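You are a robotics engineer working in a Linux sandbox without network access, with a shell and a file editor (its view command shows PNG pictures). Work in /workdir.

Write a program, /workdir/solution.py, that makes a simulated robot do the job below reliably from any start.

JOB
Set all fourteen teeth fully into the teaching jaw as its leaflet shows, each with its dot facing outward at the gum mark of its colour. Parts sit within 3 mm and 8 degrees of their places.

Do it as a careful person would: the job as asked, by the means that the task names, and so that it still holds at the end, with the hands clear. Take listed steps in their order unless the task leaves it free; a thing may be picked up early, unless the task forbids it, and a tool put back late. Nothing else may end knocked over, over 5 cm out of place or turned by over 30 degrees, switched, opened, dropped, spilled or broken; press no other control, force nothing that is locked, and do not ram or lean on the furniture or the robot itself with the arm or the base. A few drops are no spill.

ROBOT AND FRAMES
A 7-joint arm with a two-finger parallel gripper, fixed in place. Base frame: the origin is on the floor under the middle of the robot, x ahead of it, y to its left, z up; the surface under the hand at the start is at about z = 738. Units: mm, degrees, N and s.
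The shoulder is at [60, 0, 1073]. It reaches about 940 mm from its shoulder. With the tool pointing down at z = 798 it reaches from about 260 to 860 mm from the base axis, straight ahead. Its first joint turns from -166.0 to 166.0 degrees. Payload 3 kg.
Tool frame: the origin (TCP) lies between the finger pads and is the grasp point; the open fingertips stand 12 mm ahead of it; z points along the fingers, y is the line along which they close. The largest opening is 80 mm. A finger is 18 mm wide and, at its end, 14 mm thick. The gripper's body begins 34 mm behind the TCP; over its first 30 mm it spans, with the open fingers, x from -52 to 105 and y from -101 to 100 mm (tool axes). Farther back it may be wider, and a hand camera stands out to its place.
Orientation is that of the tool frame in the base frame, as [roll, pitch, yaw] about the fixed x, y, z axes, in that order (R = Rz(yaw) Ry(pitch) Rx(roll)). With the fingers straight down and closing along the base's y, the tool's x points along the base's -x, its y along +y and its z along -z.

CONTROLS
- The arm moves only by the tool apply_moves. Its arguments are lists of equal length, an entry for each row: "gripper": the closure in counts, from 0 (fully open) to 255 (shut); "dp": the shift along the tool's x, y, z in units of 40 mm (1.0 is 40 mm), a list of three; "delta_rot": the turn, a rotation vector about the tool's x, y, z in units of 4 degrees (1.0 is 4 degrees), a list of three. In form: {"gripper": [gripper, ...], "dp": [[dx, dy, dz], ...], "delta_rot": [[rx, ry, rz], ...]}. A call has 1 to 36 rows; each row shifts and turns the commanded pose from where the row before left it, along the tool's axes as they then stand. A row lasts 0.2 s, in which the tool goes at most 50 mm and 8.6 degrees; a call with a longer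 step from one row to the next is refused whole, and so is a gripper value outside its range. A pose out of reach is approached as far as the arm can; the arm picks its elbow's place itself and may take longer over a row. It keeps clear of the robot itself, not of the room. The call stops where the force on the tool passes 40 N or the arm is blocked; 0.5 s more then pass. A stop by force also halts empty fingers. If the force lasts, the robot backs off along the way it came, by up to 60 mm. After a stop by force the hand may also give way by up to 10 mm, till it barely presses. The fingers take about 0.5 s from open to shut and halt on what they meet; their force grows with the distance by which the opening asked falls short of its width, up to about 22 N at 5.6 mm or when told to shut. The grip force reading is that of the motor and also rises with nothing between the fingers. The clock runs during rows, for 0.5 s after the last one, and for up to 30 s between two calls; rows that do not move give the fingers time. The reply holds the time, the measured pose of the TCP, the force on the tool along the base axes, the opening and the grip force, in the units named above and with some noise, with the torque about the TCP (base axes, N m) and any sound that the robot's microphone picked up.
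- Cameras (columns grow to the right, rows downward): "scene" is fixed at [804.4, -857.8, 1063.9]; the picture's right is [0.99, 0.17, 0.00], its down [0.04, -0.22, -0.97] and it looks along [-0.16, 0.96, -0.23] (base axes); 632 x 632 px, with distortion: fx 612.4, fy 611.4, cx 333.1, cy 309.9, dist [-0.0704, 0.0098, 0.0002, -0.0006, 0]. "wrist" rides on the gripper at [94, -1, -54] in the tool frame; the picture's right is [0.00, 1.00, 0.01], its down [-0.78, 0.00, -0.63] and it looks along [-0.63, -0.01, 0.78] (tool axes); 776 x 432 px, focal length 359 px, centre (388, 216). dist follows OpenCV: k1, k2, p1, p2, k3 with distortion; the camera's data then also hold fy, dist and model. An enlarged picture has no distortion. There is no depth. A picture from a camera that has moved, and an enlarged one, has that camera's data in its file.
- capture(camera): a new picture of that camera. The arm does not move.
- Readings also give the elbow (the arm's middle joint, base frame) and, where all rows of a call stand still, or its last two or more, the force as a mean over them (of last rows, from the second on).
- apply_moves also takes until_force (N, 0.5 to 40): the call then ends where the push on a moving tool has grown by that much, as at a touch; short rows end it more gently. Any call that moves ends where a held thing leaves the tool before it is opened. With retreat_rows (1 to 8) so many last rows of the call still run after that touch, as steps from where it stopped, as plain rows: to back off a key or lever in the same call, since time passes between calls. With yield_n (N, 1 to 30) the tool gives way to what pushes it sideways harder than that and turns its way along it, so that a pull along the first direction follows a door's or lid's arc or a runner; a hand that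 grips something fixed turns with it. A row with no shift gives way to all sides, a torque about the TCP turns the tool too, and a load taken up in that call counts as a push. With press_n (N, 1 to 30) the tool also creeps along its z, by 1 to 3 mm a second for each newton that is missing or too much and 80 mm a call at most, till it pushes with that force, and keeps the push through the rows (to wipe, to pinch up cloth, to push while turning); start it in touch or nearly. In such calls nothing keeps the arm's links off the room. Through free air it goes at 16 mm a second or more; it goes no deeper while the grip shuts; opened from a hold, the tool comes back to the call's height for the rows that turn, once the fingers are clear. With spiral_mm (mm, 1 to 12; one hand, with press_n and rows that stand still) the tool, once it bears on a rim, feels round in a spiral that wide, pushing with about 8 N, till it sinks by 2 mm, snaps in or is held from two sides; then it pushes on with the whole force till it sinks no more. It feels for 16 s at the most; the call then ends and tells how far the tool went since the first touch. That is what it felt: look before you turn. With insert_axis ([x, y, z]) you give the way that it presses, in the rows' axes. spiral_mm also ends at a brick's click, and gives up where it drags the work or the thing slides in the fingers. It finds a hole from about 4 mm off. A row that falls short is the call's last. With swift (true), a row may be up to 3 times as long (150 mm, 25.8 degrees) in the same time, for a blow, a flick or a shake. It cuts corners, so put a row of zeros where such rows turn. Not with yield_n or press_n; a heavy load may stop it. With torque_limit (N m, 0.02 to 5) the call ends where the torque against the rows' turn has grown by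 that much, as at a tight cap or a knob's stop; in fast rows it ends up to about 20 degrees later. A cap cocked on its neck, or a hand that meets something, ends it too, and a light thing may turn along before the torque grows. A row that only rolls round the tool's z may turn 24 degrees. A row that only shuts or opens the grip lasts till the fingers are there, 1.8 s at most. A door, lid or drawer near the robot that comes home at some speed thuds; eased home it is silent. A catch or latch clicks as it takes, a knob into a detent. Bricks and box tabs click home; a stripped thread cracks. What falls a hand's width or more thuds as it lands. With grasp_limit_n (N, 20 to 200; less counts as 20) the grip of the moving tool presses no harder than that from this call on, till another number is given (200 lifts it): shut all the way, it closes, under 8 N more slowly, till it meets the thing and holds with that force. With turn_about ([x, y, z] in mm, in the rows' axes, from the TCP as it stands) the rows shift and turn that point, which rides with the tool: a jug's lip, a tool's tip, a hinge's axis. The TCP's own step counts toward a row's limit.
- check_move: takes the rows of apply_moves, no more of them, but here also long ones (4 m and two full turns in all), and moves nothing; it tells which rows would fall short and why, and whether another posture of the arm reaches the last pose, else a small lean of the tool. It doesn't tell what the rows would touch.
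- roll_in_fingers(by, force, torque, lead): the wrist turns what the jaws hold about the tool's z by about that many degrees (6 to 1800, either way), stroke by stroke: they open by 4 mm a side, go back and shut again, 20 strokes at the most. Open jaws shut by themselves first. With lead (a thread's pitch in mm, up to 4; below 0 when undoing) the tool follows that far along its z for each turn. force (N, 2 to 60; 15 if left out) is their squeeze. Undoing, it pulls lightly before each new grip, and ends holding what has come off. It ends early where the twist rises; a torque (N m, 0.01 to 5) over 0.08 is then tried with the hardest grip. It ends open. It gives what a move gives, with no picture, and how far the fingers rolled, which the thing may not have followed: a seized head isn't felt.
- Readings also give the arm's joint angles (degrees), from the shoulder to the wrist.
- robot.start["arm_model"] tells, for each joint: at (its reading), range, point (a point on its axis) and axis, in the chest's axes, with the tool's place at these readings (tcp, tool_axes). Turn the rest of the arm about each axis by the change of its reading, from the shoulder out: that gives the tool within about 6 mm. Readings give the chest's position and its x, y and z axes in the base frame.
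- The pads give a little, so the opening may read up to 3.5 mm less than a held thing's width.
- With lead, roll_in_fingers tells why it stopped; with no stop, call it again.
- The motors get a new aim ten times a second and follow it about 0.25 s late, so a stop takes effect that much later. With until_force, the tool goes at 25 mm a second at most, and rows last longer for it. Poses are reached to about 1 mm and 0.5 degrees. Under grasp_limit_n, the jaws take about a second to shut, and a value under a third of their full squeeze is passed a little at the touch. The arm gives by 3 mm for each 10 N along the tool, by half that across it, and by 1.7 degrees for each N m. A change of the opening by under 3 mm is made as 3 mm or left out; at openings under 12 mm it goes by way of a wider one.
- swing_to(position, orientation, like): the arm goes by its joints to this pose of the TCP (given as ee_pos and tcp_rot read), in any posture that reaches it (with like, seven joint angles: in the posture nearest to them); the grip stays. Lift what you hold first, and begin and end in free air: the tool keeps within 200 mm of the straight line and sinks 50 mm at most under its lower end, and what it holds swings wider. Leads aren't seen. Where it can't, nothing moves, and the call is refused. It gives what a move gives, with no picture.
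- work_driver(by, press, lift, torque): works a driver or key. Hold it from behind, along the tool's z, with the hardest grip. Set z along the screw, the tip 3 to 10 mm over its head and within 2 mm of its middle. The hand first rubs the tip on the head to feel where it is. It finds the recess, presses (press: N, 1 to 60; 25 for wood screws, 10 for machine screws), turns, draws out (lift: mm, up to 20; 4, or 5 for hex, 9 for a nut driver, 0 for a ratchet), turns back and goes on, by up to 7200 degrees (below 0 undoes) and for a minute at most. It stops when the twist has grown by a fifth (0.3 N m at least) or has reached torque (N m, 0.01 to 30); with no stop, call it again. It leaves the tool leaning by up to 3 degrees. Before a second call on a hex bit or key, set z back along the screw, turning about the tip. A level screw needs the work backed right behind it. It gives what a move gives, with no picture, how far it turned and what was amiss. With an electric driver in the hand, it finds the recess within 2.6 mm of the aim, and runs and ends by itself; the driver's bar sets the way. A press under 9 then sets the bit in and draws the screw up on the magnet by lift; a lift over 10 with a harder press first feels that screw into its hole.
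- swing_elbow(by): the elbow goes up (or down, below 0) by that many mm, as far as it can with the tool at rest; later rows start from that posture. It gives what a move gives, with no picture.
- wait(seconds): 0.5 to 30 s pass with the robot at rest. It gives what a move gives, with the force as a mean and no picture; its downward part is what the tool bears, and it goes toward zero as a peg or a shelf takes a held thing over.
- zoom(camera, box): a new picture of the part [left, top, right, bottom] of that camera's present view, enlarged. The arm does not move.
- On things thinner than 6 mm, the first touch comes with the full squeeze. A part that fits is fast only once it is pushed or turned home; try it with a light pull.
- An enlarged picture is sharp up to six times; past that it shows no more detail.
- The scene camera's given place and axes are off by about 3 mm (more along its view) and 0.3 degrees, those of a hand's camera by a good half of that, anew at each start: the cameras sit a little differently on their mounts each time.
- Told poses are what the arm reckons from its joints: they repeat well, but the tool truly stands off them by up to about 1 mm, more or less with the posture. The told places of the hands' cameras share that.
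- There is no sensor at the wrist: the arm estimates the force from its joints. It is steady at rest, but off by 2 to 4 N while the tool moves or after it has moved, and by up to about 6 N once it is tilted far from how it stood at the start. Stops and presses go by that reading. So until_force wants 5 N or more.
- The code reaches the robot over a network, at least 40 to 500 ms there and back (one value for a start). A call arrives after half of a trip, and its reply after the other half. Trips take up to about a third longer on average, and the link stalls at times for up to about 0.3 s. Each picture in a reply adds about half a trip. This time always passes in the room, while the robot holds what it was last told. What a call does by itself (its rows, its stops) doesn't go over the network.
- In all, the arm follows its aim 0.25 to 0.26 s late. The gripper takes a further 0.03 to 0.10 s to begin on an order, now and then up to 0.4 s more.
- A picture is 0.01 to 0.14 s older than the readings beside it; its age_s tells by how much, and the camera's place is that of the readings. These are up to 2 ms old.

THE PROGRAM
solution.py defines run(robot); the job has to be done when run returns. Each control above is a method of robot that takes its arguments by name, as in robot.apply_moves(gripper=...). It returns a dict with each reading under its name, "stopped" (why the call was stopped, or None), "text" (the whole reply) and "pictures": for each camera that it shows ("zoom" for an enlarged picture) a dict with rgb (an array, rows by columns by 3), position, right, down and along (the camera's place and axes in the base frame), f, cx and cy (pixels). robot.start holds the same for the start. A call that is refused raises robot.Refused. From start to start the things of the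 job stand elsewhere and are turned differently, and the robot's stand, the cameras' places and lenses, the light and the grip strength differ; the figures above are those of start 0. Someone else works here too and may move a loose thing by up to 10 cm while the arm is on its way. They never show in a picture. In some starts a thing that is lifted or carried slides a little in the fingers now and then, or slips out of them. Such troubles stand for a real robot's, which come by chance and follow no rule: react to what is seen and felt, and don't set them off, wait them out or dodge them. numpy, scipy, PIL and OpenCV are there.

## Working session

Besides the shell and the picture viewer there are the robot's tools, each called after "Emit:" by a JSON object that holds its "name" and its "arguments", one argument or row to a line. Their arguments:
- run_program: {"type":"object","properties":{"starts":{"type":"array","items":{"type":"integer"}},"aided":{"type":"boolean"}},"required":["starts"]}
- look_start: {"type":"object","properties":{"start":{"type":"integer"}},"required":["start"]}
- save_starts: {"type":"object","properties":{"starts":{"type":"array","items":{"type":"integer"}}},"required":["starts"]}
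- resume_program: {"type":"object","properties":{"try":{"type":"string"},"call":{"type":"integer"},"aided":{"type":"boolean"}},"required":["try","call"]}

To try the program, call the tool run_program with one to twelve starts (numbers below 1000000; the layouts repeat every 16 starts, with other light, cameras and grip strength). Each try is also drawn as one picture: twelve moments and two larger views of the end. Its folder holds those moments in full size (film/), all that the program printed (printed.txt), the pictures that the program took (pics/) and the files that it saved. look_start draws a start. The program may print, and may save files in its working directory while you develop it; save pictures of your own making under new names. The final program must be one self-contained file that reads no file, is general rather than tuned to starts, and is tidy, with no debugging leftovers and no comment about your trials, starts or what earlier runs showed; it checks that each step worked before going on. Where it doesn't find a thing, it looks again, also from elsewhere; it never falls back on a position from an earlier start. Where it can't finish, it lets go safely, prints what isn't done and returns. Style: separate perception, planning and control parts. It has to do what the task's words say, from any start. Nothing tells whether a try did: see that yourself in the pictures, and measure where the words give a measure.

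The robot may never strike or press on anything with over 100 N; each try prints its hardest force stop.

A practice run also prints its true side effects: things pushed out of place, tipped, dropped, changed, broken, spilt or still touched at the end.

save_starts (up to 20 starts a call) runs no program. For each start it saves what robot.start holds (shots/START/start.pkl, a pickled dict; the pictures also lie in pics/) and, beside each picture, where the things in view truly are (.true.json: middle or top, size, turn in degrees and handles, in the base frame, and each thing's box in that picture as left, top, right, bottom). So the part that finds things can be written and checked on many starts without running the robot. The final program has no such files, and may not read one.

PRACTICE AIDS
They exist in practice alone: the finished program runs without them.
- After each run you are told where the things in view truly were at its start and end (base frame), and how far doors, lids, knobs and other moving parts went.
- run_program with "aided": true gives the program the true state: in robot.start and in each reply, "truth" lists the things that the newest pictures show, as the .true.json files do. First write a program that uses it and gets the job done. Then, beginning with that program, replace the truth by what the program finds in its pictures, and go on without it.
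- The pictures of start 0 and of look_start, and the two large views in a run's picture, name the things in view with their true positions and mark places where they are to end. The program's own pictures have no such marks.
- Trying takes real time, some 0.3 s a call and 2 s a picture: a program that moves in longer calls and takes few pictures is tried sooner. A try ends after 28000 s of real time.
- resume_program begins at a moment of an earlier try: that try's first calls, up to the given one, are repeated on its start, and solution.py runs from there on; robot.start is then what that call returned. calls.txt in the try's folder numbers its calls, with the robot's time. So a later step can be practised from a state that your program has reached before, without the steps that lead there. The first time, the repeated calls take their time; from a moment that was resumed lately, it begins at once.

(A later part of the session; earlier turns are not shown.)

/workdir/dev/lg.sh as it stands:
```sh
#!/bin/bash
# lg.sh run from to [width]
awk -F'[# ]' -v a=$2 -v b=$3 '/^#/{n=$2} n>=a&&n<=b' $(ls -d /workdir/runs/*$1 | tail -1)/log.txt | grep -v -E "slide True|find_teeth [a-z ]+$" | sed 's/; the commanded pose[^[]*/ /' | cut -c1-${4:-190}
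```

Emit:
{"name": "run_program", "arguments": {
  "starts": [3008,3009,3011,3012,3013,3014,3015,3016,3017,3020,3021,3023],
  "aided": true
}}

```text
start 3008: the program ran to its end; ended at 2511 s after 1364 calls; force stops 1, the hardest at 40 N; side effects: none; picture: runs/017_start3008/film.png
truly, at the start (base frame, mm): teaching jaw middle [522.0, 150.0, 754.0], turned -134.0 degrees; small incisor tooth middle [289.0, 320.0, 745.0], turned -79.0 degrees; small incisor tooth middle [749.0, 81.0, 761.0], turned -168.0 degrees; large incisor tooth middle [861.0, -25.0, 761.0], turned -11.0 degrees; large incisor tooth middle [259.0, 347.0, 746.0], turned -18.0 degrees; canine tooth middle [391.0, 194.0, 763.0], turned 26.0 degrees; canine tooth middle [651.0, -149.0, 763.0], turned 73.0 degrees; small premolar tooth middle [647.0, 40.0, 760.0], turned -51.0 degrees; small premolar tooth middle [541.0, 323.0, 760.0], turned 29.0 degrees; large premolar tooth middle [296.0, 454.0, 759.0], turned 43.0 degrees; large premolar tooth middle [592.0, -37.0, 759.0], turned 49.0 degrees; large molar tooth middle [295.0, 289.0, 759.0], turned 156.0 degrees; large molar tooth middle [754.0, -275.0, 759.0], turned -87.0 degrees; small molar tooth middle [795.0, -212.0, 758.0], turned -96.0 degrees; small molar tooth middle [425.0, 448.0, 758.0], turned 105.0 degrees; tooth rack middle [754.0, -59.0, 747.0], turned -47.0 degrees
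truly, at the end (base frame, mm): teaching jaw middle [517.0, 154.0, 754.0], turned -132.0 degrees; small incisor tooth middle [464.0, 191.0, 778.0], turned -119.0 degrees; small incisor tooth middle [475.0, 204.0, 778.0], turned -145.0 degrees; large incisor tooth middle [491.0, 211.0, 778.0], turned -167.0 degrees; large incisor tooth middle [458.0, 174.0, 778.0], turned -95.0 degrees; canine tooth middle [512.0, 213.0, 780.0], turned 177.0 degrees; canine tooth middle [459.0, 154.0, 780.0], turned -82.0 degrees; small premolar tooth middle [464.0, 133.0, 777.0], turned -71.0 degrees; small premolar tooth middle [532.0, 210.0, 777.0], turned 167.0 degrees; large premolar tooth middle [554.0, 203.0, 777.0], turned 159.0 degrees; large premolar tooth middle [473.0, 113.0, 777.0], turned -63.0 degrees; large molar tooth middle [488.0, 89.0, 776.0], turned -55.0 degrees; large molar tooth middle [580.0, 191.0, 776.0], turned 152.0 degrees; small molar tooth middle [508.0, 63.0, 775.0], turned -48.0 degrees; small molar tooth middle [607.0, 174.0, 775.0], turned 145.0 degrees; tooth rack middle [403.0, 349.0, 747.0], turned -41.0 degrees
#438 Setback: the fingers did not close on the large incisor.
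#492 Setback: a large incisor is not where it was.
#530 Setback: a large incisor is not where it was.
#1364 All fourteen teeth are home.
calls 1364 pics 301 real 2910 robot 1984

start 3009: the program ran to its end; ended at 2023 s after 1071 calls; force stops 0; side effects: none; picture: runs/017_start3009/film.png
truly, at the start (base frame, mm): teaching jaw middle [550.0, 336.0, 754.0], turned -45.0 degrees; small incisor tooth middle [320.0, 380.0, 761.0], turned -20.0 degrees; small incisor tooth middle [877.0, 257.0, 761.0], turned 54.0 degrees; large incisor tooth middle [603.0, 146.0, 762.0], turned -175.0 degrees; large incisor tooth middle [288.0, 432.0, 762.0], turned 92.0 degrees; canine tooth middle [310.0, 546.0, 769.0], turned 100.0 degrees; canine tooth middle [783.0, 247.0, 769.0], turned 67.0 degrees; small premolar tooth middle [705.0, 118.0, 760.0], turned 107.0 degrees; small premolar tooth middle [825.0, 221.0, 766.0], turned -106.0 degrees; large premolar tooth middle [288.0, 687.0, 760.0], turned -108.0 degrees; large premolar tooth middle [427.0, 505.0, 766.0], turned 172.0 degrees; large molar tooth middle [252.0, 649.0, 759.0], turned 111.0 degrees; large molar tooth middle [797.0, 298.0, 759.0], turned 135.0 degrees; small molar tooth middle [699.0, 276.0, 764.0], turned 144.0 degrees; small molar tooth middle [164.0, 512.0, 758.0], turned -142.0 degrees; tooth rack middle [363.0, 537.0, 747.0], turned -23.0 degrees
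truly, at the end (base frame, mm): teaching jaw middle [550.0, 336.0, 754.0], turned -45.0 degrees; small incisor tooth middle [496.0, 296.0, 779.0], turned -58.0 degrees; small incisor tooth middle [509.0, 283.0, 779.0], turned -35.0 degrees; large incisor tooth middle [526.0, 276.0, 779.0], turned -9.0 degrees; large incisor tooth middle [490.0, 313.0, 779.0], turned -81.0 degrees; canine tooth middle [489.0, 334.0, 781.0], turned -94.0 degrees; canine tooth middle [546.0, 276.0, 781.0], turned 3.0 degrees; small premolar tooth middle [494.0, 355.0, 778.0], turned -107.0 degrees; small premolar tooth middle [568.0, 280.0, 778.0], turned 16.0 degrees; large premolar tooth middle [590.0, 288.0, 777.0], turned 24.0 degrees; large premolar tooth middle [502.0, 377.0, 777.0], turned -114.0 degrees; large molar tooth middle [516.0, 403.0, 777.0], turned -123.0 degrees; large molar tooth middle [616.0, 301.0, 777.0], turned 31.0 degrees; small molar tooth middle [643.0, 320.0, 776.0], turned 38.0 degrees; small molar tooth middle [535.0, 430.0, 776.0], turned -130.0 degrees; tooth rack middle [766.0, 200.0, 747.0], turned -33.0 degrees
#335 Setback: there is no free way.
#475 Setback: a small premolar is not where it was.
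#1071 All fourteen teeth are home.
calls 1071 pics 239 real 2145 robot 1693

start 3011: the simulator could not run this start; take another

start 3012: the program ran to its end; ended at 2125 s after 1227 calls; force stops 2, the hardest at 40 N; side effects: none; picture: runs/017_start3012/film.png
truly, at the start (base frame, mm): teaching jaw middle [526.0, 317.0, 765.0], turned -32.0 degrees; small incisor tooth middle [199.0, 590.0, 773.0], turned 179.0 degrees; small incisor tooth middle [235.0, 555.0, 779.0], turned 165.0 degrees; large incisor tooth middle [224.0, 515.0, 779.0], turned 78.0 degrees; large incisor tooth middle [662.0, 109.0, 779.0], turned -93.0 degrees; canine tooth middle [631.0, 133.0, 781.0], turned 79.0 degrees; canine tooth middle [438.0, 499.0, 781.0], turned -39.0 degrees; small premolar tooth middle [592.0, 105.0, 772.0], turned 6.0 degrees; small premolar tooth middle [240.0, 423.0, 772.0], turned -121.0 degrees; large premolar tooth middle [325.0, 361.0, 771.0], turned 0.0 degrees; large premolar tooth middle [713.0, 254.0, 771.0], turned 3.0 degrees; large molar tooth middle [172.0, 526.0, 770.0], turned -164.0 degrees; large molar tooth middle [687.0, -2.0, 770.0], turned 27.0 degrees; small molar tooth middle [399.0, 521.0, 776.0], turned -140.0 degrees; small molar tooth middle [761.0, 14.0, 776.0], turned -165.0 degrees
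truly, at the end (base frame, mm): teaching jaw middle [526.0, 317.0, 765.0], turned -32.0 degrees; small incisor tooth middle [496.0, 251.0, 792.0], turned -19.0 degrees; small incisor tooth middle [480.0, 261.0, 792.0], turned -44.0 degrees; large incisor tooth middle [469.0, 278.0, 792.0], turned -67.0 degrees; large incisor tooth middle [516.0, 248.0, 792.0], turned 4.0 degrees; canine tooth middle [538.0, 253.0, 794.0], turned 19.0 degrees; canine tooth middle [463.0, 299.0, 794.0], turned -84.0 degrees; small premolar tooth middle [559.0, 262.0, 791.0], turned 29.0 degrees; small premolar tooth middle [462.0, 323.0, 791.0], turned -94.0 degrees; large premolar tooth middle [466.0, 348.0, 790.0], turned -101.0 degrees; large premolar tooth middle [580.0, 276.0, 790.0], turned 38.0 degrees; large molar tooth middle [474.0, 378.0, 789.0], turned -108.0 degrees; large molar tooth middle [604.0, 296.0, 789.0], turned 44.0 degrees; small molar tooth middle [487.0, 411.0, 788.0], turned -115.0 degrees; small molar tooth middle [628.0, 323.0, 788.0], turned 51.0 degrees; tooth rack middle [329.0, 510.0, 757.0], turned 141.0 degrees
#202 Setback: the fingers met something beside a small incisor.
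#234 Setback: the fingers met something beside a small incisor.
#271 Setback: the fingers met something beside a small incisor.
#300 Setback: the fingers met something beside a small incisor.
#474 No small incisor is in sight.
#520 No small incisor is in sight.
#1084 Setback: a small incisor is not home in its socket.
#1102 No small incisor is in sight.
#1227 All fourteen teeth are home.
calls 1227 pics 301 real 2511 robot 1707

start 3013: the program ran to its end; ended at 1395 s after 802 calls; force stops 0; side effects: none; picture: runs/017_start3013/film.png
truly, at the start (base frame, mm): teaching jaw middle [394.0, 523.0, 764.0], turned -48.0 degrees; small incisor tooth middle [96.0, 738.0, 776.0], turned -164.0 degrees; small incisor tooth middle [496.0, 226.0, 770.0], turned 122.0 degrees; large incisor tooth middle [711.0, 247.0, 771.0], turned -79.0 degrees; large incisor tooth middle [163.0, 756.0, 776.0], turned -133.0 degrees; canine tooth middle [325.0, 654.0, 773.0], turned -152.0 degrees; canine tooth middle [576.0, 452.0, 773.0], turned -7.0 degrees; small premolar tooth middle [469.0, 285.0, 769.0], turned -167.0 degrees; small premolar tooth middle [365.0, 698.0, 769.0], turned -13.0 degrees; large premolar tooth middle [113.0, 586.0, 769.0], turned 107.0 degrees; large premolar tooth middle [713.0, 321.0, 769.0], turned 90.0 degrees; large molar tooth middle [239.0, 832.0, 768.0], turned -132.0 degrees; large molar tooth middle [598.0, 401.0, 768.0], turned 29.0 degrees; small molar tooth middle [611.0, 140.0, 767.0], turned 136.0 degrees; small molar tooth middle [46.0, 730.0, 767.0], turned -6.0 degrees; tooth rack middle [556.0, 317.0, 756.0], turned 131.0 degrees
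truly, at the end (base frame, mm): 
#802 All fourteen teeth are home.
calls 802 pics 185 real 1614 robot 1210

start 3014: the program ran to its end; ended at 1459 s after 853 calls; force stops 0; side effects: none; picture: runs/017_start3014/film.png
truly, at the start (base frame, mm): teaching jaw middle [584.0, 356.0, 749.0], turned -44.0 degrees; small incisor tooth middle [515.0, 573.0, 756.0], turned -52.0 degrees; small incisor tooth middle [595.0, 173.0, 756.0], turned -79.0 degrees; large incisor tooth middle [923.0, 65.0, 757.0], turned -59.0 degrees; large incisor tooth middle [453.0, 587.0, 757.0], turned -175.0 degrees; canine tooth middle [230.0, 589.0, 759.0], turned -165.0 degrees; canine tooth middle [580.0, 119.0, 759.0], turned -24.0 degrees; small premolar tooth middle [719.0, 256.0, 762.0], turned 97.0 degrees; small premolar tooth middle [430.0, 469.0, 762.0], turned -175.0 degrees; large premolar tooth middle [393.0, 532.0, 761.0], turned -12.0 degrees; large premolar tooth middle [769.0, 106.0, 761.0], turned -64.0 degrees; large molar tooth middle [364.0, 652.0, 760.0], turned -175.0 degrees; large molar tooth middle [791.0, -3.0, 754.0], turned -51.0 degrees; small molar tooth middle [651.0, 90.0, 753.0], turned 58.0 degrees; small molar tooth middle [402.0, 691.0, 753.0], turned 33.0 degrees
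truly, at the end (base frame, mm): teaching jaw middle [584.0, 356.0, 749.0], turned -44.0 degrees; small incisor tooth middle [528.0, 311.0, 775.0], turned -56.0 degrees; small incisor tooth middle [541.0, 298.0, 775.0], turned -32.0 degrees; large incisor tooth middle [560.0, 291.0, 776.0], turned -10.0 degrees; large incisor tooth middle [520.0, 329.0, 776.0], turned -79.0 degrees; canine tooth middle [519.0, 352.0, 778.0], turned -94.0 degrees; canine tooth middle [583.0, 291.0, 778.0], turned 6.0 degrees; small premolar tooth middle [606.0, 296.0, 775.0], turned 17.0 degrees; small premolar tooth middle [523.0, 376.0, 775.0], turned -106.0 degrees; large premolar tooth middle [531.0, 399.0, 774.0], turned -113.0 degrees; large premolar tooth middle [629.0, 305.0, 774.0], turned 25.0 degrees; large molar tooth middle [546.0, 428.0, 773.0], turned -120.0 degrees; large molar tooth middle [657.0, 320.0, 773.0], turned 33.0 degrees; small molar tooth middle [686.0, 342.0, 772.0], turned 39.0 degrees; small molar tooth middle [566.0, 458.0, 772.0], turned -127.0 degrees; tooth rack middle [754.0, 163.0, 741.0], turned -43.0 degrees
#563 PRESSED small incisor
#745 Setback: a small molar has been moved.
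#853 All fourteen teeth are home.
calls 853 pics 197 real 1578 robot 1235

start 3015: the program ran to its end; ended at 4765 s after 3143 calls; force stops 0; side effects: none; picture: runs/017_start3015/film.png
truly, at the start (base frame, mm): teaching jaw middle [566.0, 286.0, 748.0], turned -35.0 degrees; small incisor tooth middle [386.0, 562.0, 756.0], turned 126.0 degrees; small incisor tooth middle [811.0, 297.0, 756.0], turned 54.0 degrees; large incisor tooth middle [759.0, 130.0, 762.0], turned -60.0 degrees; large incisor tooth middle [438.0, 542.0, 756.0], turned -29.0 degrees; canine tooth middle [402.0, 357.0, 758.0], turned -85.0 degrees; canine tooth middle [660.0, 84.0, 758.0], turned -121.0 degrees; small premolar tooth middle [824.0, 172.0, 761.0], turned 2.0 degrees; small premolar tooth middle [359.0, 598.0, 755.0], turned -42.0 degrees; large premolar tooth middle [450.0, 485.0, 760.0], turned 141.0 degrees; large premolar tooth middle [610.0, 62.0, 754.0], turned 2.0 degrees; large molar tooth middle [152.0, 448.0, 753.0], turned 48.0 degrees; large molar tooth middle [727.0, -12.0, 753.0], turned 167.0 degrees; small molar tooth middle [931.0, 55.0, 752.0], turned 13.0 degrees; small molar tooth middle [415.0, 425.0, 759.0], turned 178.0 degrees
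truly, at the end (base frame, mm): teaching jaw middle [555.0, 269.0, 748.0], turned -46.0 degrees; small incisor tooth middle [496.0, 225.0, 775.0], turned -62.0 degrees; small incisor tooth middle [509.0, 212.0, 775.0], turned -33.0 degrees; large incisor tooth middle [528.0, 204.0, 775.0], turned -13.0 degrees; large incisor tooth middle [489.0, 244.0, 775.0], turned -81.0 degrees; canine tooth middle [489.0, 267.0, 777.0], turned -97.0 degrees; canine tooth middle [551.0, 203.0, 777.0], turned 4.0 degrees; small premolar tooth middle [575.0, 208.0, 774.0], turned 15.0 degrees; small premolar tooth middle [494.0, 291.0, 774.0], turned -107.0 degrees; large premolar tooth middle [503.0, 314.0, 773.0], turned -115.0 degrees; large premolar tooth middle [599.0, 216.0, 773.0], turned 24.0 degrees; large molar tooth middle [518.0, 342.0, 772.0], turned -120.0 degrees; large molar tooth middle [627.0, 231.0, 772.0], turned 31.0 degrees; small molar tooth middle [657.0, 251.0, 772.0], turned 38.0 degrees; small molar tooth middle [540.0, 372.0, 772.0], turned -129.0 degrees; tooth rack middle [774.0, 138.0, 740.0], turned -33.0 degrees
#484 Setback: a canine is not where it was.
#761 No canine is in sight.
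#818 Setback: a canine is not where it was.
#833 No canine is in sight.
#886 Setback: a canine is not where it was.
#901 No canine is in sight.
#939 No canine is in sight.
#990 Setback: a canine is not where it was.
#1005 No canine is in sight.
#1054 JAW SHIFTED
#1229 Setback: a large premolar is not where it was.
#1324 Setback: the large premolar does not go in.
#1383 Setback: the large premolar does not go in.
#1444 Setback: the large premolar does not go in.
#1505 Setback: the large premolar does not go in.
#1566 Setback: the large premolar does not go in.
#1627 Setback: the large premolar does not go in.
#1688 Setback: the large premolar does not go in.
#1749 Setback: the large premolar does not go in.
#1810 Setback: the large premolar does not go in.
#1871 Setback: the large premolar does not go in.
#1932 Setback: the large premolar does not go in.
#1993 Setback: the large premolar does not go in.
#2054 Setback: the large premolar does not go in.
#2115 Setback: the large premolar does not go in.
#2176 Setback: the large premolar does not go in.
#2237 Setback: the large premolar does not go in.
#2294 Setback: the large premolar does not go in.
#2351 Setback: the large premolar does not go in.
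#2410 Setback: the large premolar does not go in.
#2471 Setback: the large premolar does not go in.
#2532 Setback: the large premolar does not go in.
#2593 Setback: the large premolar does not go in.
#2654 Setback: the large premolar does not go in.
#2715 Setback: the large premolar does not go in.
#2776 Setback: the large premolar does not go in.
#2833 Setback: the large premolar does not go in.
#2970 Setback: a small molar is not where it was.
#3143 All fourteen teeth are home.
calls 3143 pics 767 real 5083 robot 4065

start 3016: the program ran to its end; ended at 1957 s after 1046 calls; force stops 0; side effects: none; picture: runs/017_start3016/film.png
truly, at the start (base frame, mm): teaching jaw middle [546.0, 258.0, 761.0], turned -36.0 degrees; small incisor tooth middle [378.0, 397.0, 774.0], turned -95.0 degrees; small incisor tooth middle [696.0, 213.0, 768.0], turned 108.0 degrees; large incisor tooth middle [862.0, 70.0, 769.0], turned 166.0 degrees; large incisor tooth middle [308.0, 588.0, 769.0], turned 64.0 degrees; canine tooth middle [232.0, 538.0, 771.0], turned -150.0 degrees; canine tooth middle [829.0, -13.0, 771.0], turned -129.0 degrees; small premolar tooth middle [637.0, 41.0, 768.0], turned 120.0 degrees; small premolar tooth middle [373.0, 335.0, 768.0], turned 140.0 degrees; large premolar tooth middle [508.0, 512.0, 767.0], turned 19.0 degrees; large premolar tooth middle [725.0, 119.0, 773.0], turned 32.0 degrees; large molar tooth middle [441.0, 591.0, 766.0], turned 135.0 degrees; large molar tooth middle [581.0, 85.0, 766.0], turned -163.0 degrees; small molar tooth middle [683.0, -16.0, 765.0], turned -54.0 degrees; small molar tooth middle [508.0, 440.0, 765.0], turned 137.0 degrees; tooth rack middle [374.0, 468.0, 754.0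], turned -39.0 degrees
truly, at the end (base frame, mm): teaching jaw middle [546.0, 258.0, 761.0], turned -36.0 degrees; small incisor tooth middle [500.0, 209.0, 786.0], turned -49.0 degrees; small incisor tooth middle [514.0, 199.0, 786.0], turned -24.0 degrees; large incisor tooth middle [490.0, 226.0, 787.0], turned -72.0 degrees; large incisor tooth middle [532.0, 195.0, 787.0], turned -3.0 degrees; canine tooth middle [487.0, 246.0, 789.0], turned -85.0 degrees; canine tooth middle [553.0, 198.0, 789.0], turned 14.0 degrees; small premolar tooth middle [574.0, 205.0, 785.0], turned 26.0 degrees; small premolar tooth middle [487.0, 268.0, 785.0], turned -97.0 degrees; large premolar tooth middle [492.0, 291.0, 785.0], turned -106.0 degrees; large premolar tooth middle [594.0, 216.0, 785.0], turned 32.0 degrees; large molar tooth middle [502.0, 319.0, 784.0], turned -113.0 degrees; large molar tooth middle [618.0, 234.0, 784.0], turned 39.0 degrees; small molar tooth middle [642.0, 257.0, 783.0], turned 47.0 degrees; small molar tooth middle [517.0, 349.0, 783.0], turned -119.0 degrees; tooth rack middle [745.0, 87.0, 754.0], turned -53.0 degrees
#390 There is no way to take the large incisor.
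#434 There is no way to take the large incisor.
#647 Setback: a canine is not where it was.
#1046 All fourteen teeth are home.
calls 1046 pics 245 real 2307 robot 1611

start 3017: the program ran to its end; ended at 1605 s after 837 calls; force stops 0; side effects: none; picture: runs/017_start3017/film.png
truly, at the start (base frame, mm): teaching jaw middle [554.0, 239.0, 757.0], turned -48.0 degrees; small incisor tooth middle [332.0, 595.0, 764.0], turned 94.0 degrees; small incisor tooth middle [763.0, 97.0, 764.0], turned -78.0 degrees; large incisor tooth middle [666.0, 60.0, 771.0], turned 94.0 degrees; large incisor tooth middle [487.0, 451.0, 765.0], turned 114.0 degrees; canine tooth middle [270.0, 488.0, 773.0], turned -147.0 degrees; canine tooth middle [751.0, 17.0, 773.0], turned -90.0 degrees; small premolar tooth middle [821.0, 72.0, 763.0], turned -23.0 degrees; small premolar tooth middle [428.0, 534.0, 763.0], turned 23.0 degrees; large premolar tooth middle [195.0, 434.0, 762.0], turned -95.0 degrees; large premolar tooth middle [692.0, -124.0, 762.0], turned 128.0 degrees; large molar tooth middle [298.0, 306.0, 761.0], turned -101.0 degrees; large molar tooth middle [635.0, -35.0, 761.0], turned -71.0 degrees; small molar tooth middle [745.0, 140.0, 761.0], turned -137.0 degrees; small molar tooth middle [411.0, 368.0, 767.0], turned 144.0 degrees; tooth rack middle [367.0, 435.0, 748.0], turned -46.0 degrees
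truly, at the end (base frame, mm): teaching jaw middle [538.0, 226.0, 757.0], turned -58.0 degrees; small incisor tooth middle [471.0, 196.0, 783.0], turned -70.0 degrees; small incisor tooth middle [481.0, 179.0, 783.0], turned -47.0 degrees; large incisor tooth middle [498.0, 168.0, 784.0], turned -24.0 degrees; large incisor tooth middle [468.0, 216.0, 784.0], turned -93.0 degrees; canine tooth middle [473.0, 238.0, 786.0], turned -108.0 degrees; canine tooth middle [520.0, 162.0, 786.0], turned -9.0 degrees; small premolar tooth middle [544.0, 161.0, 783.0], turned 3.0 degrees; small premolar tooth middle [483.0, 260.0, 783.0], turned -119.0 degrees; large premolar tooth middle [497.0, 281.0, 782.0], turned -127.0 degrees; large premolar tooth middle [569.0, 164.0, 782.0], turned 11.0 degrees; large molar tooth middle [518.0, 305.0, 781.0], turned -135.0 degrees; large molar tooth middle [601.0, 172.0, 781.0], turned 19.0 degrees; small molar tooth middle [634.0, 186.0, 780.0], turned 25.0 degrees; small molar tooth middle [545.0, 330.0, 780.0], turned -142.0 degrees; tooth rack middle [367.0, 435.0, 748.0], turned -46.0 degrees
#547 JAW SHIFTED
#701 No large molar is in sight.
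#837 All fourteen teeth are home.
calls 837 pics 197 real 1729 robot 1337

start 3020: the program ran to its end; ended at 4121 s after 2114 calls; force stops 1, the hardest at 40 N; side effects: none; picture: runs/017_start3020/film.png
truly, at the start (base frame, mm): teaching jaw middle [444.0, 302.0, 748.0], turned -46.0 degrees; small incisor tooth middle [155.0, 407.0, 756.0], turned 67.0 degrees; small incisor tooth middle [802.0, 63.0, 756.0], turned -80.0 degrees; large incisor tooth middle [723.0, 261.0, 756.0], turned 167.0 degrees; large incisor tooth middle [382.0, 518.0, 756.0], turned -138.0 degrees; canine tooth middle [61.0, 476.0, 758.0], turned 108.0 degrees; canine tooth middle [679.0, -32.0, 758.0], turned 77.0 degrees; small premolar tooth middle [619.0, -6.0, 755.0], turned 163.0 degrees; small premolar tooth middle [199.0, 372.0, 755.0], turned 115.0 degrees; large premolar tooth middle [256.0, 646.0, 754.0], turned -121.0 degrees; large premolar tooth middle [540.0, 78.0, 754.0], turned -72.0 degrees; large molar tooth middle [322.0, 603.0, 753.0], turned -35.0 degrees; large molar tooth middle [498.0, 129.0, 753.0], turned -16.0 degrees; small molar tooth middle [675.0, 327.0, 752.0], turned 60.0 degrees; small molar tooth middle [182.0, 600.0, 752.0], turned 137.0 degrees; tooth rack middle [660.0, 142.0, 740.0], turned -52.0 degrees
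truly, at the end (base frame, mm): teaching jaw middle [443.0, 304.0, 748.0], turned -46.0 degrees; small incisor tooth middle [385.0, 262.0, 774.0], turned -58.0 degrees; small incisor tooth middle [398.0, 248.0, 774.0], turned -34.0 degrees; large incisor tooth middle [416.0, 241.0, 775.0], turned -12.0 degrees; large incisor tooth middle [378.0, 280.0, 775.0], turned -81.0 degrees; canine tooth middle [378.0, 303.0, 777.0], turned -98.0 degrees; canine tooth middle [438.0, 240.0, 777.0], turned 4.0 degrees; small premolar tooth middle [383.0, 326.0, 774.0], turned -108.0 degrees; small premolar tooth middle [461.0, 243.0, 774.0], turned 14.0 degrees; large premolar tooth middle [392.0, 349.0, 773.0], turned -115.0 degrees; large premolar tooth middle [485.0, 251.0, 773.0], turned 23.0 degrees; large molar tooth middle [408.0, 376.0, 772.0], turned -123.0 degrees; large molar tooth middle [513.0, 265.0, 772.0], turned 30.0 degrees; small molar tooth middle [542.0, 285.0, 771.0], turned 37.0 degrees; small molar tooth middle [429.0, 404.0, 771.0], turned -130.0 degrees; tooth rack middle [269.0, 498.0, 740.0], turned 137.0 degrees
#301 No large incisor is in sight.
#350 No large incisor is in sight.
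#400 No large incisor is in sight.
#452 No large incisor is in sight.
#504 No large incisor is in sight.
#733 No canine is in sight.
#797 Setback: a canine has been moved.
#826 Setback: a canine has been moved.
#1446 Setback: a large molar has been moved.
#1672 Setback: a small molar is not where it was.
#1701 Setback: a small molar is not where it was.
#1733 Setback: a small molar is not where it was.
#1761 Setback: a small molar is not where it was.
#1787 Setback: a small molar is not where it was.
#1822 Setback: a small molar is not where it was.
#1848 Setback: a small molar is not where it was.
#1874 Setback: a small molar is not where it was.
#1905 Setback: a small molar is not where it was.
#1933 Setback: a small molar is not where it was.
#2015 Setback: a large incisor is not where it was.
#2114 All fourteen teeth are home.
calls 2114 pics 500 real 3929 robot 3096

start 3021: the program ran to its end; ended at 1895 s after 1046 calls; force stops 1, the hardest at 40 N; side effects: none; picture: runs/017_start3021/film.png
truly, at the start (base frame, mm): teaching jaw middle [549.0, 389.0, 754.0], turned -48.0 degrees; small incisor tooth middle [500.0, 564.0, 760.0], turned 18.0 degrees; small incisor tooth middle [583.0, 137.0, 760.0], turned -128.0 degrees; large incisor tooth middle [843.0, 86.0, 761.0], turned -57.0 degrees; large incisor tooth middle [197.0, 569.0, 761.0], turned -42.0 degrees; canine tooth middle [413.0, 501.0, 768.0], turned -43.0 degrees; canine tooth middle [863.0, 134.0, 763.0], turned -39.0 degrees; small premolar tooth middle [583.0, 190.0, 760.0], turned 129.0 degrees; small premolar tooth middle [464.0, 501.0, 760.0], turned -93.0 degrees; large premolar tooth middle [359.0, 570.0, 765.0], turned -61.0 degrees; large premolar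 tooth middle [756.0, 160.0, 765.0], turned 47.0 degrees; large molar tooth middle [330.0, 381.0, 758.0], turned 83.0 degrees; large molar tooth middle [645.0, 267.0, 758.0], turned 39.0 degrees; small molar tooth middle [773.0, 307.0, 758.0], turned -157.0 degrees; small molar tooth middle [294.0, 601.0, 763.0], turned -47.0 degrees
truly, at the end (base frame, mm): teaching jaw middle [536.0, 373.0, 754.0], turned -58.0 degrees; small incisor tooth middle [486.0, 331.0, 778.0], turned -43.0 degrees; small incisor tooth middle [477.0, 346.0, 778.0], turned -70.0 degrees; large incisor tooth middle [501.0, 321.0, 778.0], turned -22.0 degrees; large incisor tooth middle [474.0, 364.0, 778.0], turned -91.0 degrees; canine tooth middle [478.0, 384.0, 780.0], turned -108.0 degrees; canine tooth middle [521.0, 316.0, 780.0], turned -9.0 degrees; small premolar tooth middle [542.0, 316.0, 777.0], turned 4.0 degrees; small premolar tooth middle [487.0, 403.0, 777.0], turned -119.0 degrees; large premolar tooth middle [499.0, 422.0, 776.0], turned -127.0 degrees; large premolar tooth middle [564.0, 319.0, 776.0], turned 11.0 degrees; large molar tooth middle [518.0, 444.0, 775.0], turned -134.0 degrees; large molar tooth middle [592.0, 326.0, 775.0], turned 19.0 degrees; small molar tooth middle [622.0, 339.0, 775.0], turned 27.0 degrees; small molar tooth middle [542.0, 466.0, 775.0], turned -141.0 degrees; tooth rack middle [732.0, 184.0, 746.0], turned -48.0 degrees
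#281 Setback: the fingers did not close on the small incisor.
#550 Setback: a canine is not where it was.
#663 JAW SHIFTED
#731 Setback: a large premolar is not where it was.
#820 Setback: a large premolar is not where it was.
#967 Setback: a small molar is not where it was.
#1046 All fourteen teeth are home.
calls 1046 pics 250 real 2098 robot 1606

start 3023: the program ran to its end; ended at 2560 s after 1250 calls; force stops 0; side effects: none; picture: runs/017_start3023/film.png
truly, at the start (base frame, mm): teaching jaw middle [554.0, 229.0, 752.0], turned -44.0 degrees; small incisor tooth middle [433.0, 384.0, 765.0], turned -97.0 degrees; small incisor tooth middle [758.0, -169.0, 759.0], turned 179.0 degrees; large incisor tooth middle [857.0, 30.0, 760.0], turned 60.0 degrees; large incisor tooth middle [291.0, 298.0, 760.0], turned 112.0 degrees; canine tooth middle [395.0, 505.0, 762.0], turned 38.0 degrees; canine tooth middle [805.0, 98.0, 762.0], turned -7.0 degrees; small premolar tooth middle [721.0, 179.0, 758.0], turned -162.0 degrees; small premolar tooth middle [383.0, 175.0, 758.0], turned 9.0 degrees; large premolar tooth middle [466.0, 331.0, 753.0], turned 63.0 degrees; large premolar tooth middle [740.0, -120.0, 758.0], turned 82.0 degrees; large molar tooth middle [437.0, 462.0, 757.0], turned -24.0 degrees; large molar tooth middle [570.0, -8.0, 757.0], turned -102.0 degrees; small molar tooth middle [732.0, -28.0, 762.0], turned 110.0 degrees; small molar tooth middle [282.0, 437.0, 762.0], turned -6.0 degrees; tooth rack middle [716.0, 32.0, 744.0], turned -35.0 degrees
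truly, at the end (base frame, mm): teaching jaw middle [554.0, 229.0, 752.0], turned -44.0 degrees; small incisor tooth middle [499.0, 185.0, 778.0], turned -57.0 degrees; small incisor tooth middle [512.0, 172.0, 778.0], turned -31.0 degrees; large incisor tooth middle [531.0, 165.0, 778.0], turned -11.0 degrees; large incisor tooth middle [492.0, 203.0, 778.0], turned -78.0 degrees; canine tooth middle [491.0, 224.0, 780.0], turned -95.0 degrees; canine tooth middle [553.0, 165.0, 780.0], turned 5.0 degrees; small premolar tooth middle [575.0, 170.0, 777.0], turned 17.0 degrees; small premolar tooth middle [495.0, 247.0, 777.0], turned -106.0 degrees; large premolar tooth middle [503.0, 270.0, 776.0], turned -112.0 degrees; large premolar tooth middle [598.0, 179.0, 776.0], turned 25.0 degrees; large molar tooth middle [625.0, 194.0, 775.0], turned 33.0 degrees; large molar tooth middle [516.0, 297.0, 775.0], turned -121.0 degrees; small molar tooth middle [653.0, 215.0, 775.0], turned 39.0 degrees; small molar tooth middle [536.0, 327.0, 775.0], turned -127.0 degrees; tooth rack middle [349.0, 384.0, 744.0], turned -26.0 degrees
#385 PRESSED small incisor
#763 Setback: a small premolar has been moved.
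#809 Setback: a small premolar is not where it was.
#1250 All fourteen teeth are home.
calls 1250 pics 282 real 2608 robot 2099
```

```bash
cd /workdir
for s in 3008 3012 3020 3021; do echo == $s; grep -n "stopped: [a-z]" runs/017_start$s/log.txt | grep -v "None" | grep -iv "touch\|grown" | cut -c1-260 | head -8; done; grep -h "stopped:" runs/017_*/log.txt | sed 's/.*stopped: //' | cut -c1-40 | sed 's/[-0-9.]\+/N/g' | sort | uniq -c; grep -h "_drag\|_make_room" runs/017_*/log.txt | cut -c1-150
```

```text
== 3008
139:#467 apply_moves {'until_force': 6} stopped: stopped in row 7: the force on the tool changed by as much as was asked; the commanded pose now lies on the row's line, as far along as the tool got [520.8 166.6 777.5] F [0.0 -3.4 1.8] gap 0.0 {'stopped in row 
146:#483 apply_moves {'until_force': 6} stopped: stopped in row 6: the force on the tool changed by as much as was asked; the commanded pose now lies on the row's line, as far along as the tool got [543.2 157.1 780.4] F [-0.7 1.2 1.4] gap 0.0 {'stopped in row 
161:#521 apply_moves {'until_force': 6} stopped: stopped in row 8: the force on the tool changed by as much as was asked; the commanded pose now lies on the row's line, as far along as the tool got [532.5 161.2 778.5] F [-1.2 -1.8 2.4] gap 0.0 {'stopped in row
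187:#593 apply_moves {'until_force': 6} stopped: stopped in row 7: the force on the tool changed by as much as was asked; the commanded pose now lies on the row's line, as far along as the tool got [718.1 178.7 768.5] F [1.8 -1.0 2.0] gap 0.0 {'stopped in row 
206:#643 apply_moves {} stopped: stopped in row 1: the force on the tool passed its limit at 40 N (the readings are from after the stop); the commanded pose is now the measured one [668.1 148.3 766.2] F [0.0 1.3 4.4] gap 18.3 {'stopped in row 1': 'the force on
218:#677 apply_moves {} stopped: stopped in row 3: the held thing left the tool; the commanded pose is now the measured one [672.2 143.6 808.4] F [-0.7 -0.2 -0.3] gap 0.0 {'stopped in row 3': 'the held thing left the tool; the commanded pose is now the measure
353:#1070 apply_moves {} stopped: stopped in row 9: the held thing left the tool; the commanded pose is now the measured one [379.3 373.2 810.3] F [0.0 0.0 -0.3] gap 0.0 {'stopped in row 9': 'the held thing left the tool; the commanded pose is now the measured
362:#1106 apply_moves {'until_force': 12} stopped: stopped in row 3: the force on the tool changed by as much as was asked; the commanded pose now lies on the row's line, as far along as the tool got [364.9 366.8 767.6] F [0.2 -1.0 0.3] gap 43.7 {'stopped in r
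== 3012
46:#202 apply_moves {'until_force': 12} stopped: stopped in row 2: the force on the tool passed its limit at 40 N (the readings are from after the stop); the commanded pose is now the measured one [297.4 524.3 778.6] F [-0.6 0.3 0.7] gap 65.1 {'stopped in row 
61:#234 apply_moves {'until_force': 12} stopped: stopped in row 3: the force on the tool changed by as much as was asked; the commanded pose now lies on the row's line, as far along as the tool got [297.4 525.1 778.7] F [-1.1 -0.1 0.6] gap 64.8 {'stopped in ro
75:#271 apply_moves {'until_force': 12} stopped: stopped in row 3: the force on the tool changed by as much as was asked; the commanded pose now lies on the row's line, as far along as the tool got [297.4 525.5 777.3] F [-1.7 0.8 2.0] gap 64.8 {'stopped in row
88:#300 apply_moves {'until_force': 12} stopped: stopped in row 2: the force on the tool passed its limit at 40 N (the readings are from after the stop); the commanded pose is now the measured one [297.2 523.8 779.8] F [-0.3 -1.1 1.1] gap 64.8 {'stopped in row
104:#341 apply_moves {} stopped: stopped in row 8: the held thing left the tool; the commanded pose is now the measured one [388.2 448.2 818.4] F [-0.1 -1.7 0.0] gap 0.0 {'stopped in row 8': 'the held thing left the tool; the commanded pose is now the measured
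216:#711 apply_moves {} stopped: stopped in row 5: the held thing left the tool; the commanded pose is now the measured one [354.1 526.8 832.7] F [0.1 0.4 0.4] gap 0.0 {'stopped in row 5': 'the held thing left the tool; the commanded pose is now the measured o
266:#847 apply_moves {'until_force': 12} stopped: stopped in row 7: the force on the tool changed by as much as was asked; the commanded pose now lies on the row's line, as far along as the tool got [559.3 261.5 814.2] F [-1.5 -1.6 2.5] gap 23.0 {'stopped in r
== 3020
84:#282 apply_moves {} stopped: stopped in row 11: the held thing left the tool; the commanded pose is now the measured one [749.5 244.1 811.3] F [0.1 -1.1 1.1] gap 0.0 {'stopped in row 11': 'the held thing left the tool; the commanded pose is now the measured
174:#668 apply_moves {'until_force': 8} stopped: stopped in row 6: the force on the tool changed by as much as was asked; the commanded pose now lies on the row's line, as far along as the tool got [746.0 -8.4 749.3] F [-1.6 -2.5 0.6] gap 21.8 {'stopped in row
447:#1523 apply_moves {} stopped: stopped in row 6: the held thing left the tool; the commanded pose is now the measured one [692.1 50.1 799.8] F [-1.5 -2.2 -0.1] gap 0.0 {'stopped in row 6': 'the held thing left the tool; the commanded pose is now the measure
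569:#2006 apply_moves {'until_force': 6} stopped: stopped in row 7: the force on the tool changed by as much as was asked; the commanded pose now lies on the row's line, as far along as the tool got [673.6 352.5 758.6] F [0.0 -1.6 1.1] gap 0.0 {'stopped in row
571:#2007 apply_moves {'press_n': 7} stopped: stopped in row 7: the force on the tool passed its limit at 40 N (the readings are from after the stop); the commanded pose is now the measured one [672.4 348.8 758.3] F [0.1 -2.1 -1.1] gap 0.0 {'stopped in row 7':
== 3021
81:#281 apply_moves {} stopped: stopped in row 2: the force on the tool passed its limit at 40 N (the readings are from after the stop); the commanded pose is now the measured one [416.9 472.4 763.2] F [0.4 0.6 1.2] gap 0.0 {'stopped in row 2': 'the force on t
96:#318 apply_moves {'until_force': 8} stopped: stopped in row 8: the force on the tool changed by as much as was asked; the commanded pose now lies on the row's line, as far along as the tool got [352.3 421.6 753.6] F [0.1 -0.6 1.6] gap 8.8 {'stopped in row 8
264:#812 apply_moves {'until_force': 8} stopped: stopped in row 9: the force on the tool changed by as much as was asked; the commanded pose now lies on the row's line, as far along as the tool got [297.9 465.4 776.4] F [-0.6 -0.8 -0.7] gap 22.4 {'stopped in r
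277:#858 apply_moves {'until_force': 8} stopped: stopped in row 8: the force on the tool changed by as much as was asked; the commanded pose now lies on the row's line, as far along as the tool got [302.1 449.2 773.8] F [-0.3 -1.9 -1.1] gap 22.1 {'stopped in r
313:#954 apply_moves {'until_force': 12} stopped: stopped in row 7: the force on the tool changed by as much as was asked; the commanded pose now lies on the row's line, as far along as the tool got [621.9 339.9 799.0] F [-1.4 0.9 1.3] gap 26.0 {'stopped in ro
327:#1003 apply_moves {'until_force': 10} stopped: stopped in row 6: the force on the tool changed by as much as was asked; the commanded pose now lies on the row's line, as far along as the tool got [314.0 444.4 775.8] F [0.2 -1.5 -0.3] gap 27.3 {'stopped in 
336:#1027 apply_moves {'until_force': 12} stopped: stopped in row 8: the force on the tool changed by as much as was asked; the commanded pose now lies on the row's line, as far along as the tool got [542.2 466.4 798.9] F [-0.5 -0.8 0.0] gap 26.0 {'stopped in 
    140 None [N N N] F [N N N
     13 None [N N N] F [N N N]
    112 stopped in row N: the force on the tool 
      8 stopped in row N: the held thing left t
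      8 stopped in row N: the held thing left th
#470 _drag True [524.3 167.8 759.3] t86 y153 ERR[-16.7 -0.2 0.3] t86 y+5
#486 _drag True [562.5 133.6 759.0] t85 y-134 ERR[20.5 -34.4 0.0] t86 y+1
#524 _drag True [557.4 121.2 760.0] t90 y-96 ERR[10.4 -38.8 1.0] t90 y-0
#596 _drag True [692.5 160.9 745.5] t86 y-125 ERR[-19.5 -20.1 -0.5] t86 y+0
#685 _drag True [607.1 301.0 753.6] t85 y105 ERR[20.1 35.0 -0.4] t85 y+3
#390 _drag False [530.6 245.4 766.7] t89 y173 ERR[0.6 -0.6 -0.3] t88 y+0
#390 _make_room False
#434 _drag False [530.7 245.3 766.8] t87 y174 ERR[0.7 -0.7 -0.2] t88 y+1
#434 _make_room False
#499 _drag True [530.4 261.6 766.6] t87 y174 ERR[0.4 15.6 -0.4] t88 y+1
#514 _drag True [538.2 284.0 766.9] t92 y163 ERR[8.2 27.0 -1.1] t92 y-1
#2009 _drag True [680.0 291.0 739.1] t85 y-176 ERR[-10.0 -39.0 0.1] t86 y-4
```

```bash
cd /workdir && dev/lg.sh 017_start3012 150 600 190 | grep -v find_teeth | head -90
```

```text
#168 locate n2 s1.87 c0.90 p+0.64 lead 0.35 [200.4 589.7 772.8] t0 y178 ERR[1.4 -0.3 -0.2] t0 y-1
#170 _plan small incisor h28 phi90 pitch+6 w18.3 open+14 -> -1 tilt0 toolpitch+6
#172 still_there True [-0.1 -0.0] s1.64 c0.87 p+0.58 [200.4 589.7 772.8] t0 y178 ERR[1.4 -0.3 -0.2] t0 y-1
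#179 fit_held s1.54 c0.78 p+0.54 foot[-0.0 -0.2 0.1] mid[0.0 -0.2 0.1] rot[-0.1 -0.1 0.4] gap 17.0 [478.6 259.3 851.1] t0 y-45 ERR[-0.4 -0.7 1.1] t1 y-1
#180 jaw_in [-0.54 0.28 -0.06]
#184 apply_moves {'press_n': 15, 'yield_n': 3} stopped: None [480.1 260.3 800.7] F [-4.0 -1.0 16.1] gap 16.7 {}
#187 fit_seated s1.41 c0.61 p+0.53 foot[-0.0 -0.2 0.4] mid[0.0 0.1 0.4] rot[-0.7 0.1 0.0] [479.4 260.4 792.2] t1 y-45 ERR[0.4 -0.6 0.2] t0 y-1
#196 locate n2 s1.60 c0.85 p+0.56 lead 0.20 [297.8 524.2 761.0] t86 y14 ERR[0.8 -0.8 -0.0] t86 y-1
#198 _plan small incisor h23 phi8 pitch+0 w50.5 open+14 -> [841 -12] tilt85 toolpitch-0
#200 still_there True [-0.4 0.0] s1.66 c0.87 p+0.60 [297.8 524.2 761.0] t86 y14 ERR[0.8 -0.8 -0.0] t86 y-1
#202 apply_moves {'until_force': 12} stopped: stopped in row 2: the force on the tool passed its limit at 40 N (the readings are from after the stop) [297.4 524.3 778.6] F [-0.6 0.3 0.7] gap
#202 slide False err [-0.2 -0.0 9.6] F [-0.6 0.3 0.7]
!! Setback: the fingers met something beside a small incisor.
#211 swing_to {'position': [182.5, 466.1, 918.7], 'orientation': [179.9, 0.0, -153.8], 'like': [57.81226973614942, 3.0827499651947456, 17.325000000000003, 140.4020976098427, -1.4351933137391
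#212 swing_to {'position': [182.5, 466.1, 918.7], 'orientation': [179.9, 0.0, -153.8], 'like': [75.23932816374665, 2.94358472903153, -6.600061605892545e-17, 140.40231185029498, 0.10199964730
#228 locate n2 s1.59 c0.85 p+0.55 lead 0.20 [297.5 524.5 760.6] t86 y16 ERR[0.5 -0.5 -0.4] t86 y+1
#230 _plan small incisor h23 phi8 pitch+0 w50.5 open+14 -> [857 -31] tilt85 toolpitch+0
#232 still_there True [0.6 0.7] s1.80 c0.89 p+0.58 [297.5 524.5 760.6] t86 y16 ERR[0.5 -0.5 -0.4] t86 y+1
#234 apply_moves {'until_force': 12} stopped: stopped in row 3: the force on the tool changed by as much as was asked [297.4 525.1 778.7] F [-1.1 -0.1 0.6] gap 64.8 {'stopped in row 3': "the
#234 slide False err [-0.2 0.4 9.2] F [-1.1 -0.1 0.6]
!! Setback: the fingers met something beside a small incisor.
#240 swing_to {'position': [437.5, 222.4, 931.1], 'orientation': [179.9, 0.1, -134.0], 'like': [30.47953170507105, -5.330734604633484, 1.1854411248620388e-16, 148.32593585035917, 0.165502321
#261 locate n2 s1.60 c0.85 p+0.56 lead 0.21 [297.7 524.3 760.9] t86 y14 ERR[0.7 -0.7 -0.1] t86 y-1
#267 _plan small incisor h23 phi8 pitch-10 w50.4 open+14 -> [832 -10] tilt85 toolpitch-10
#269 still_there True [-0.2 0.0] s1.71 c0.89 p+0.64 [297.7 524.3 760.9] t86 y14 ERR[0.7 -0.7 -0.1] t86 y-1
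#271 apply_moves {'until_force': 12} stopped: stopped in row 3: the force on the tool changed by as much as was asked [297.4 525.5 777.3] F [-1.7 0.8 2.0] gap 64.8 {'stopped in row 3': "the 
#271 slide False err [-0.6 0.9 6.9] F [-1.7 0.8 2.0]
!! Setback: the fingers met something beside a small incisor.
#294 locate n2 s1.60 c0.85 p+0.56 lead 0.19 [297.8 524.2 761.0] t86 y15 ERR[0.8 -0.8 -0.0] t86 y+0
#296 _plan small incisor h23 phi8 pitch-10 w50.4 open+14 -> [273 437] tilt85 toolpitch-10
#298 still_there True [-0.2 0.9] s1.75 c0.86 p+0.55 [297.8 524.2 761.0] t86 y15 ERR[0.8 -0.8 -0.0] t86 y+0
#300 apply_moves {'until_force': 12} stopped: stopped in row 2: the force on the tool passed its limit at 40 N (the readings are from after the stop) [297.2 523.8 779.8] F [-0.3 -1.1 1.1] ga
#300 slide False err [-0.1 -0.4 9.4] F [-0.3 -1.1 1.1]
!! Setback: the fingers met something beside a small incisor.
#311 swing_to {'position': [183.1, 465.7, 916.8], 'orientation': [179.9, 0.0, -153.9], 'like': [58.19312973553101, 3.210788441806438, 16.866666666666667, 140.50406340327345, -1.5212649702798
#312 swing_to {'position': [183.1, 465.7, 916.8], 'orientation': [179.9, 0.0, -153.9], 'like': [75.16743857525307, 3.073142599766726, 6.863660477232042e-17, 140.5047923196031, 0.049767631143
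#328 locate n2 s1.59 c0.85 p+0.54 lead 0.19 [297.4 524.4 760.7] t86 y16 ERR[0.4 -0.6 -0.3] t86 y+1
#334 _plan small incisor h28 phi84 pitch+10 w18.3 open+36 -> [668 208] tilt85 toolpitch+10
#336 still_there True [0.0 0.2] s1.59 c0.77 p+0.60 [297.4 524.4 760.7] t86 y16 ERR[0.4 -0.6 -0.3] t86 y+1
#341 apply_moves {} stopped: stopped in row 8: the held thing left the tool [388.2 448.2 818.4] F [-0.1 -1.7 0.0] gap 0.0 {'stopped in row 8': 'the held thing left the tool; the commanded po
!! Setback: a small incisor has slipped out of the fingers.
#364 locate n2 s1.55 c0.84 p+0.51 lead 0.23 [366.9 460.5 760.9] t87 y38 ERR[0.9 -1.5 -0.1] t87 y+1
#366 _plan small incisor h23 phi15 pitch+0 w50.4 open+14 -> [837 -11] tilt85 toolpitch+0
#368 still_there True [0.2 0.7] s1.14 c0.70 p+0.36 [366.9 460.5 760.9] t87 y38 ERR[0.9 -1.5 -0.1] t87 y+1
#374 fit_held s1.75 c0.85 p+0.55 foot[0.2 0.0 0.1] mid[0.2 0.0 -0.1] rot[-0.4 -6.8 0.3] gap 49.1 [832.0 -35.7 774.8] t85 y141 ERR[-0.0 -0.7 -0.2] t86 y-12
#388 locate n2 s1.90 c0.91 p+0.66 lead 0.37 [833.8 -35.0 755.0] t85 y140 ERR[-0.2 -1.0 -0.0] t86 y-5
#390 _plan small incisor h33 phi82 pitch-25 w18.4 open+14 -> [832 -35] tilt0 toolpitch+60
#392 still_there True [-0.8 -1.1] s1.31 c0.67 p+0.40 [833.8 -35.0 755.0] t85 y140 ERR[-0.2 -1.0 -0.0] t86 y-5
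#398 fit_held s1.30 c0.71 p+0.36 foot[-0.2 -0.2 0.8] mid[-0.1 -0.4 0.9] rot[-0.2 -0.1 -0.4] gap 16.2 [831.9 -35.2 791.4] t0 y-100 ERR[-1.1 -0.2 -0.6] t1 y-0
#410 locate n2 s1.92 c0.89 p+0.70 lead 0.40 [832.4 -35.9 772.7] t0 y-99 ERR[-0.6 -0.9 -0.3] t0 y+1
#412 _plan small incisor h28 phi90 pitch-6 w18.3 open+14 -> 1 tilt0 toolpitch-6
#414 still_there True [-0.2 -0.2] s1.72 c0.85 p+0.68 [832.4 -35.9 772.7] t0 y-99 ERR[-0.6 -0.9 -0.3] t0 y+1
!! Setback: a small incisor DROP gum.
#446 locate n2 s1.35 c0.70 p+0.41 lead 0.27 [481.3 396.2 790.2] t86 y-80 ERR[0.3 -0.8 0.2] t86 y+1
#448 _plan small incisor h28 phi81 pitch+0 w18.4 open+14 -> [404 609] tilt85 toolpitch+1
#450 still_there True [0.5 0.0] s1.32 c0.72 p+0.36 [481.3 396.2 790.2] t86 y-80 ERR[0.3 -0.8 0.2] t86 y+1
!! Setback: a small incisor DROP gum.
!! No small incisor is in sight.
#490 swing_to {'position': [526.0, 159.3, 916.1], 'orientation': [-180.0, -0.3, -173.9], 'like': [18.77460126782831, 4.896535945820948, 2.9192610691552384e-16, 138.23155401747226, 0.01820965
#512 swing_to {'position': [416.2, 268.9, 917.1], 'orientation': [-180.0, 0.0, -94.4], 'like': [20.50845172181302, -2.1262118502707437, 16.65, 147.20049443687742, 1.011160106513909, 34.89572
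#513 swing_to {'position': [416.2, 268.9, 917.1], 'orientation': [-180.0, 0.0, -94.4], 'like': [37.04475931398287, -2.036105027403972, 3.3493290537804655e-17, 147.1991577238595, -0.056146661
!! No small incisor is in sight.
#577 locate n2 s0.67 c0.36 p-0.03 lead 0.05 [482.6 256.5 793.7] t31 y-46 ERR[3.6 -4.5 1.7] t0 y-2
#580 locate n3 s1.10 c0.46 p+0.18 lead 0.49 [479.3 260.3 791.6] t0 y-44 ERR[0.3 -0.7 -0.4] t0 y-0
#582 _plan small incisor h28 phi90 pitch+0 w18.3 open+14 -> 1 tilt0 toolpitch-0
#584 still_there True [-0.0 -0.1] s0.49 c0.00 p+0.04 [479.3 260.3 791.6] t0 y-44 ERR[0.3 -0.7 -0.4] t0 y-0
#590 fit_held s1.61 c0.82 p+0.58 foot[0.5 -0.2 0.2] mid[0.4 -0.1 0.2] rot[0.2 0.3 -0.5] gap 16.7 [496.5 250.8 852.4] t0 y-19 ERR[-0.5 -1.2 0.4] t1 y-0
#591 jaw_in [-0.06 0.08 0.00]
#597 fit_seated s1.39 c0.69 p+0.46 foot[0.0 0.0 -0.4] mid[0.0 -0.1 -0.4] rot[0.2 -0.1 0.5] [495.6 250.2 791.3] t0 y-19 ERR[-0.4 -0.8 -0.7] t0 y+0
```

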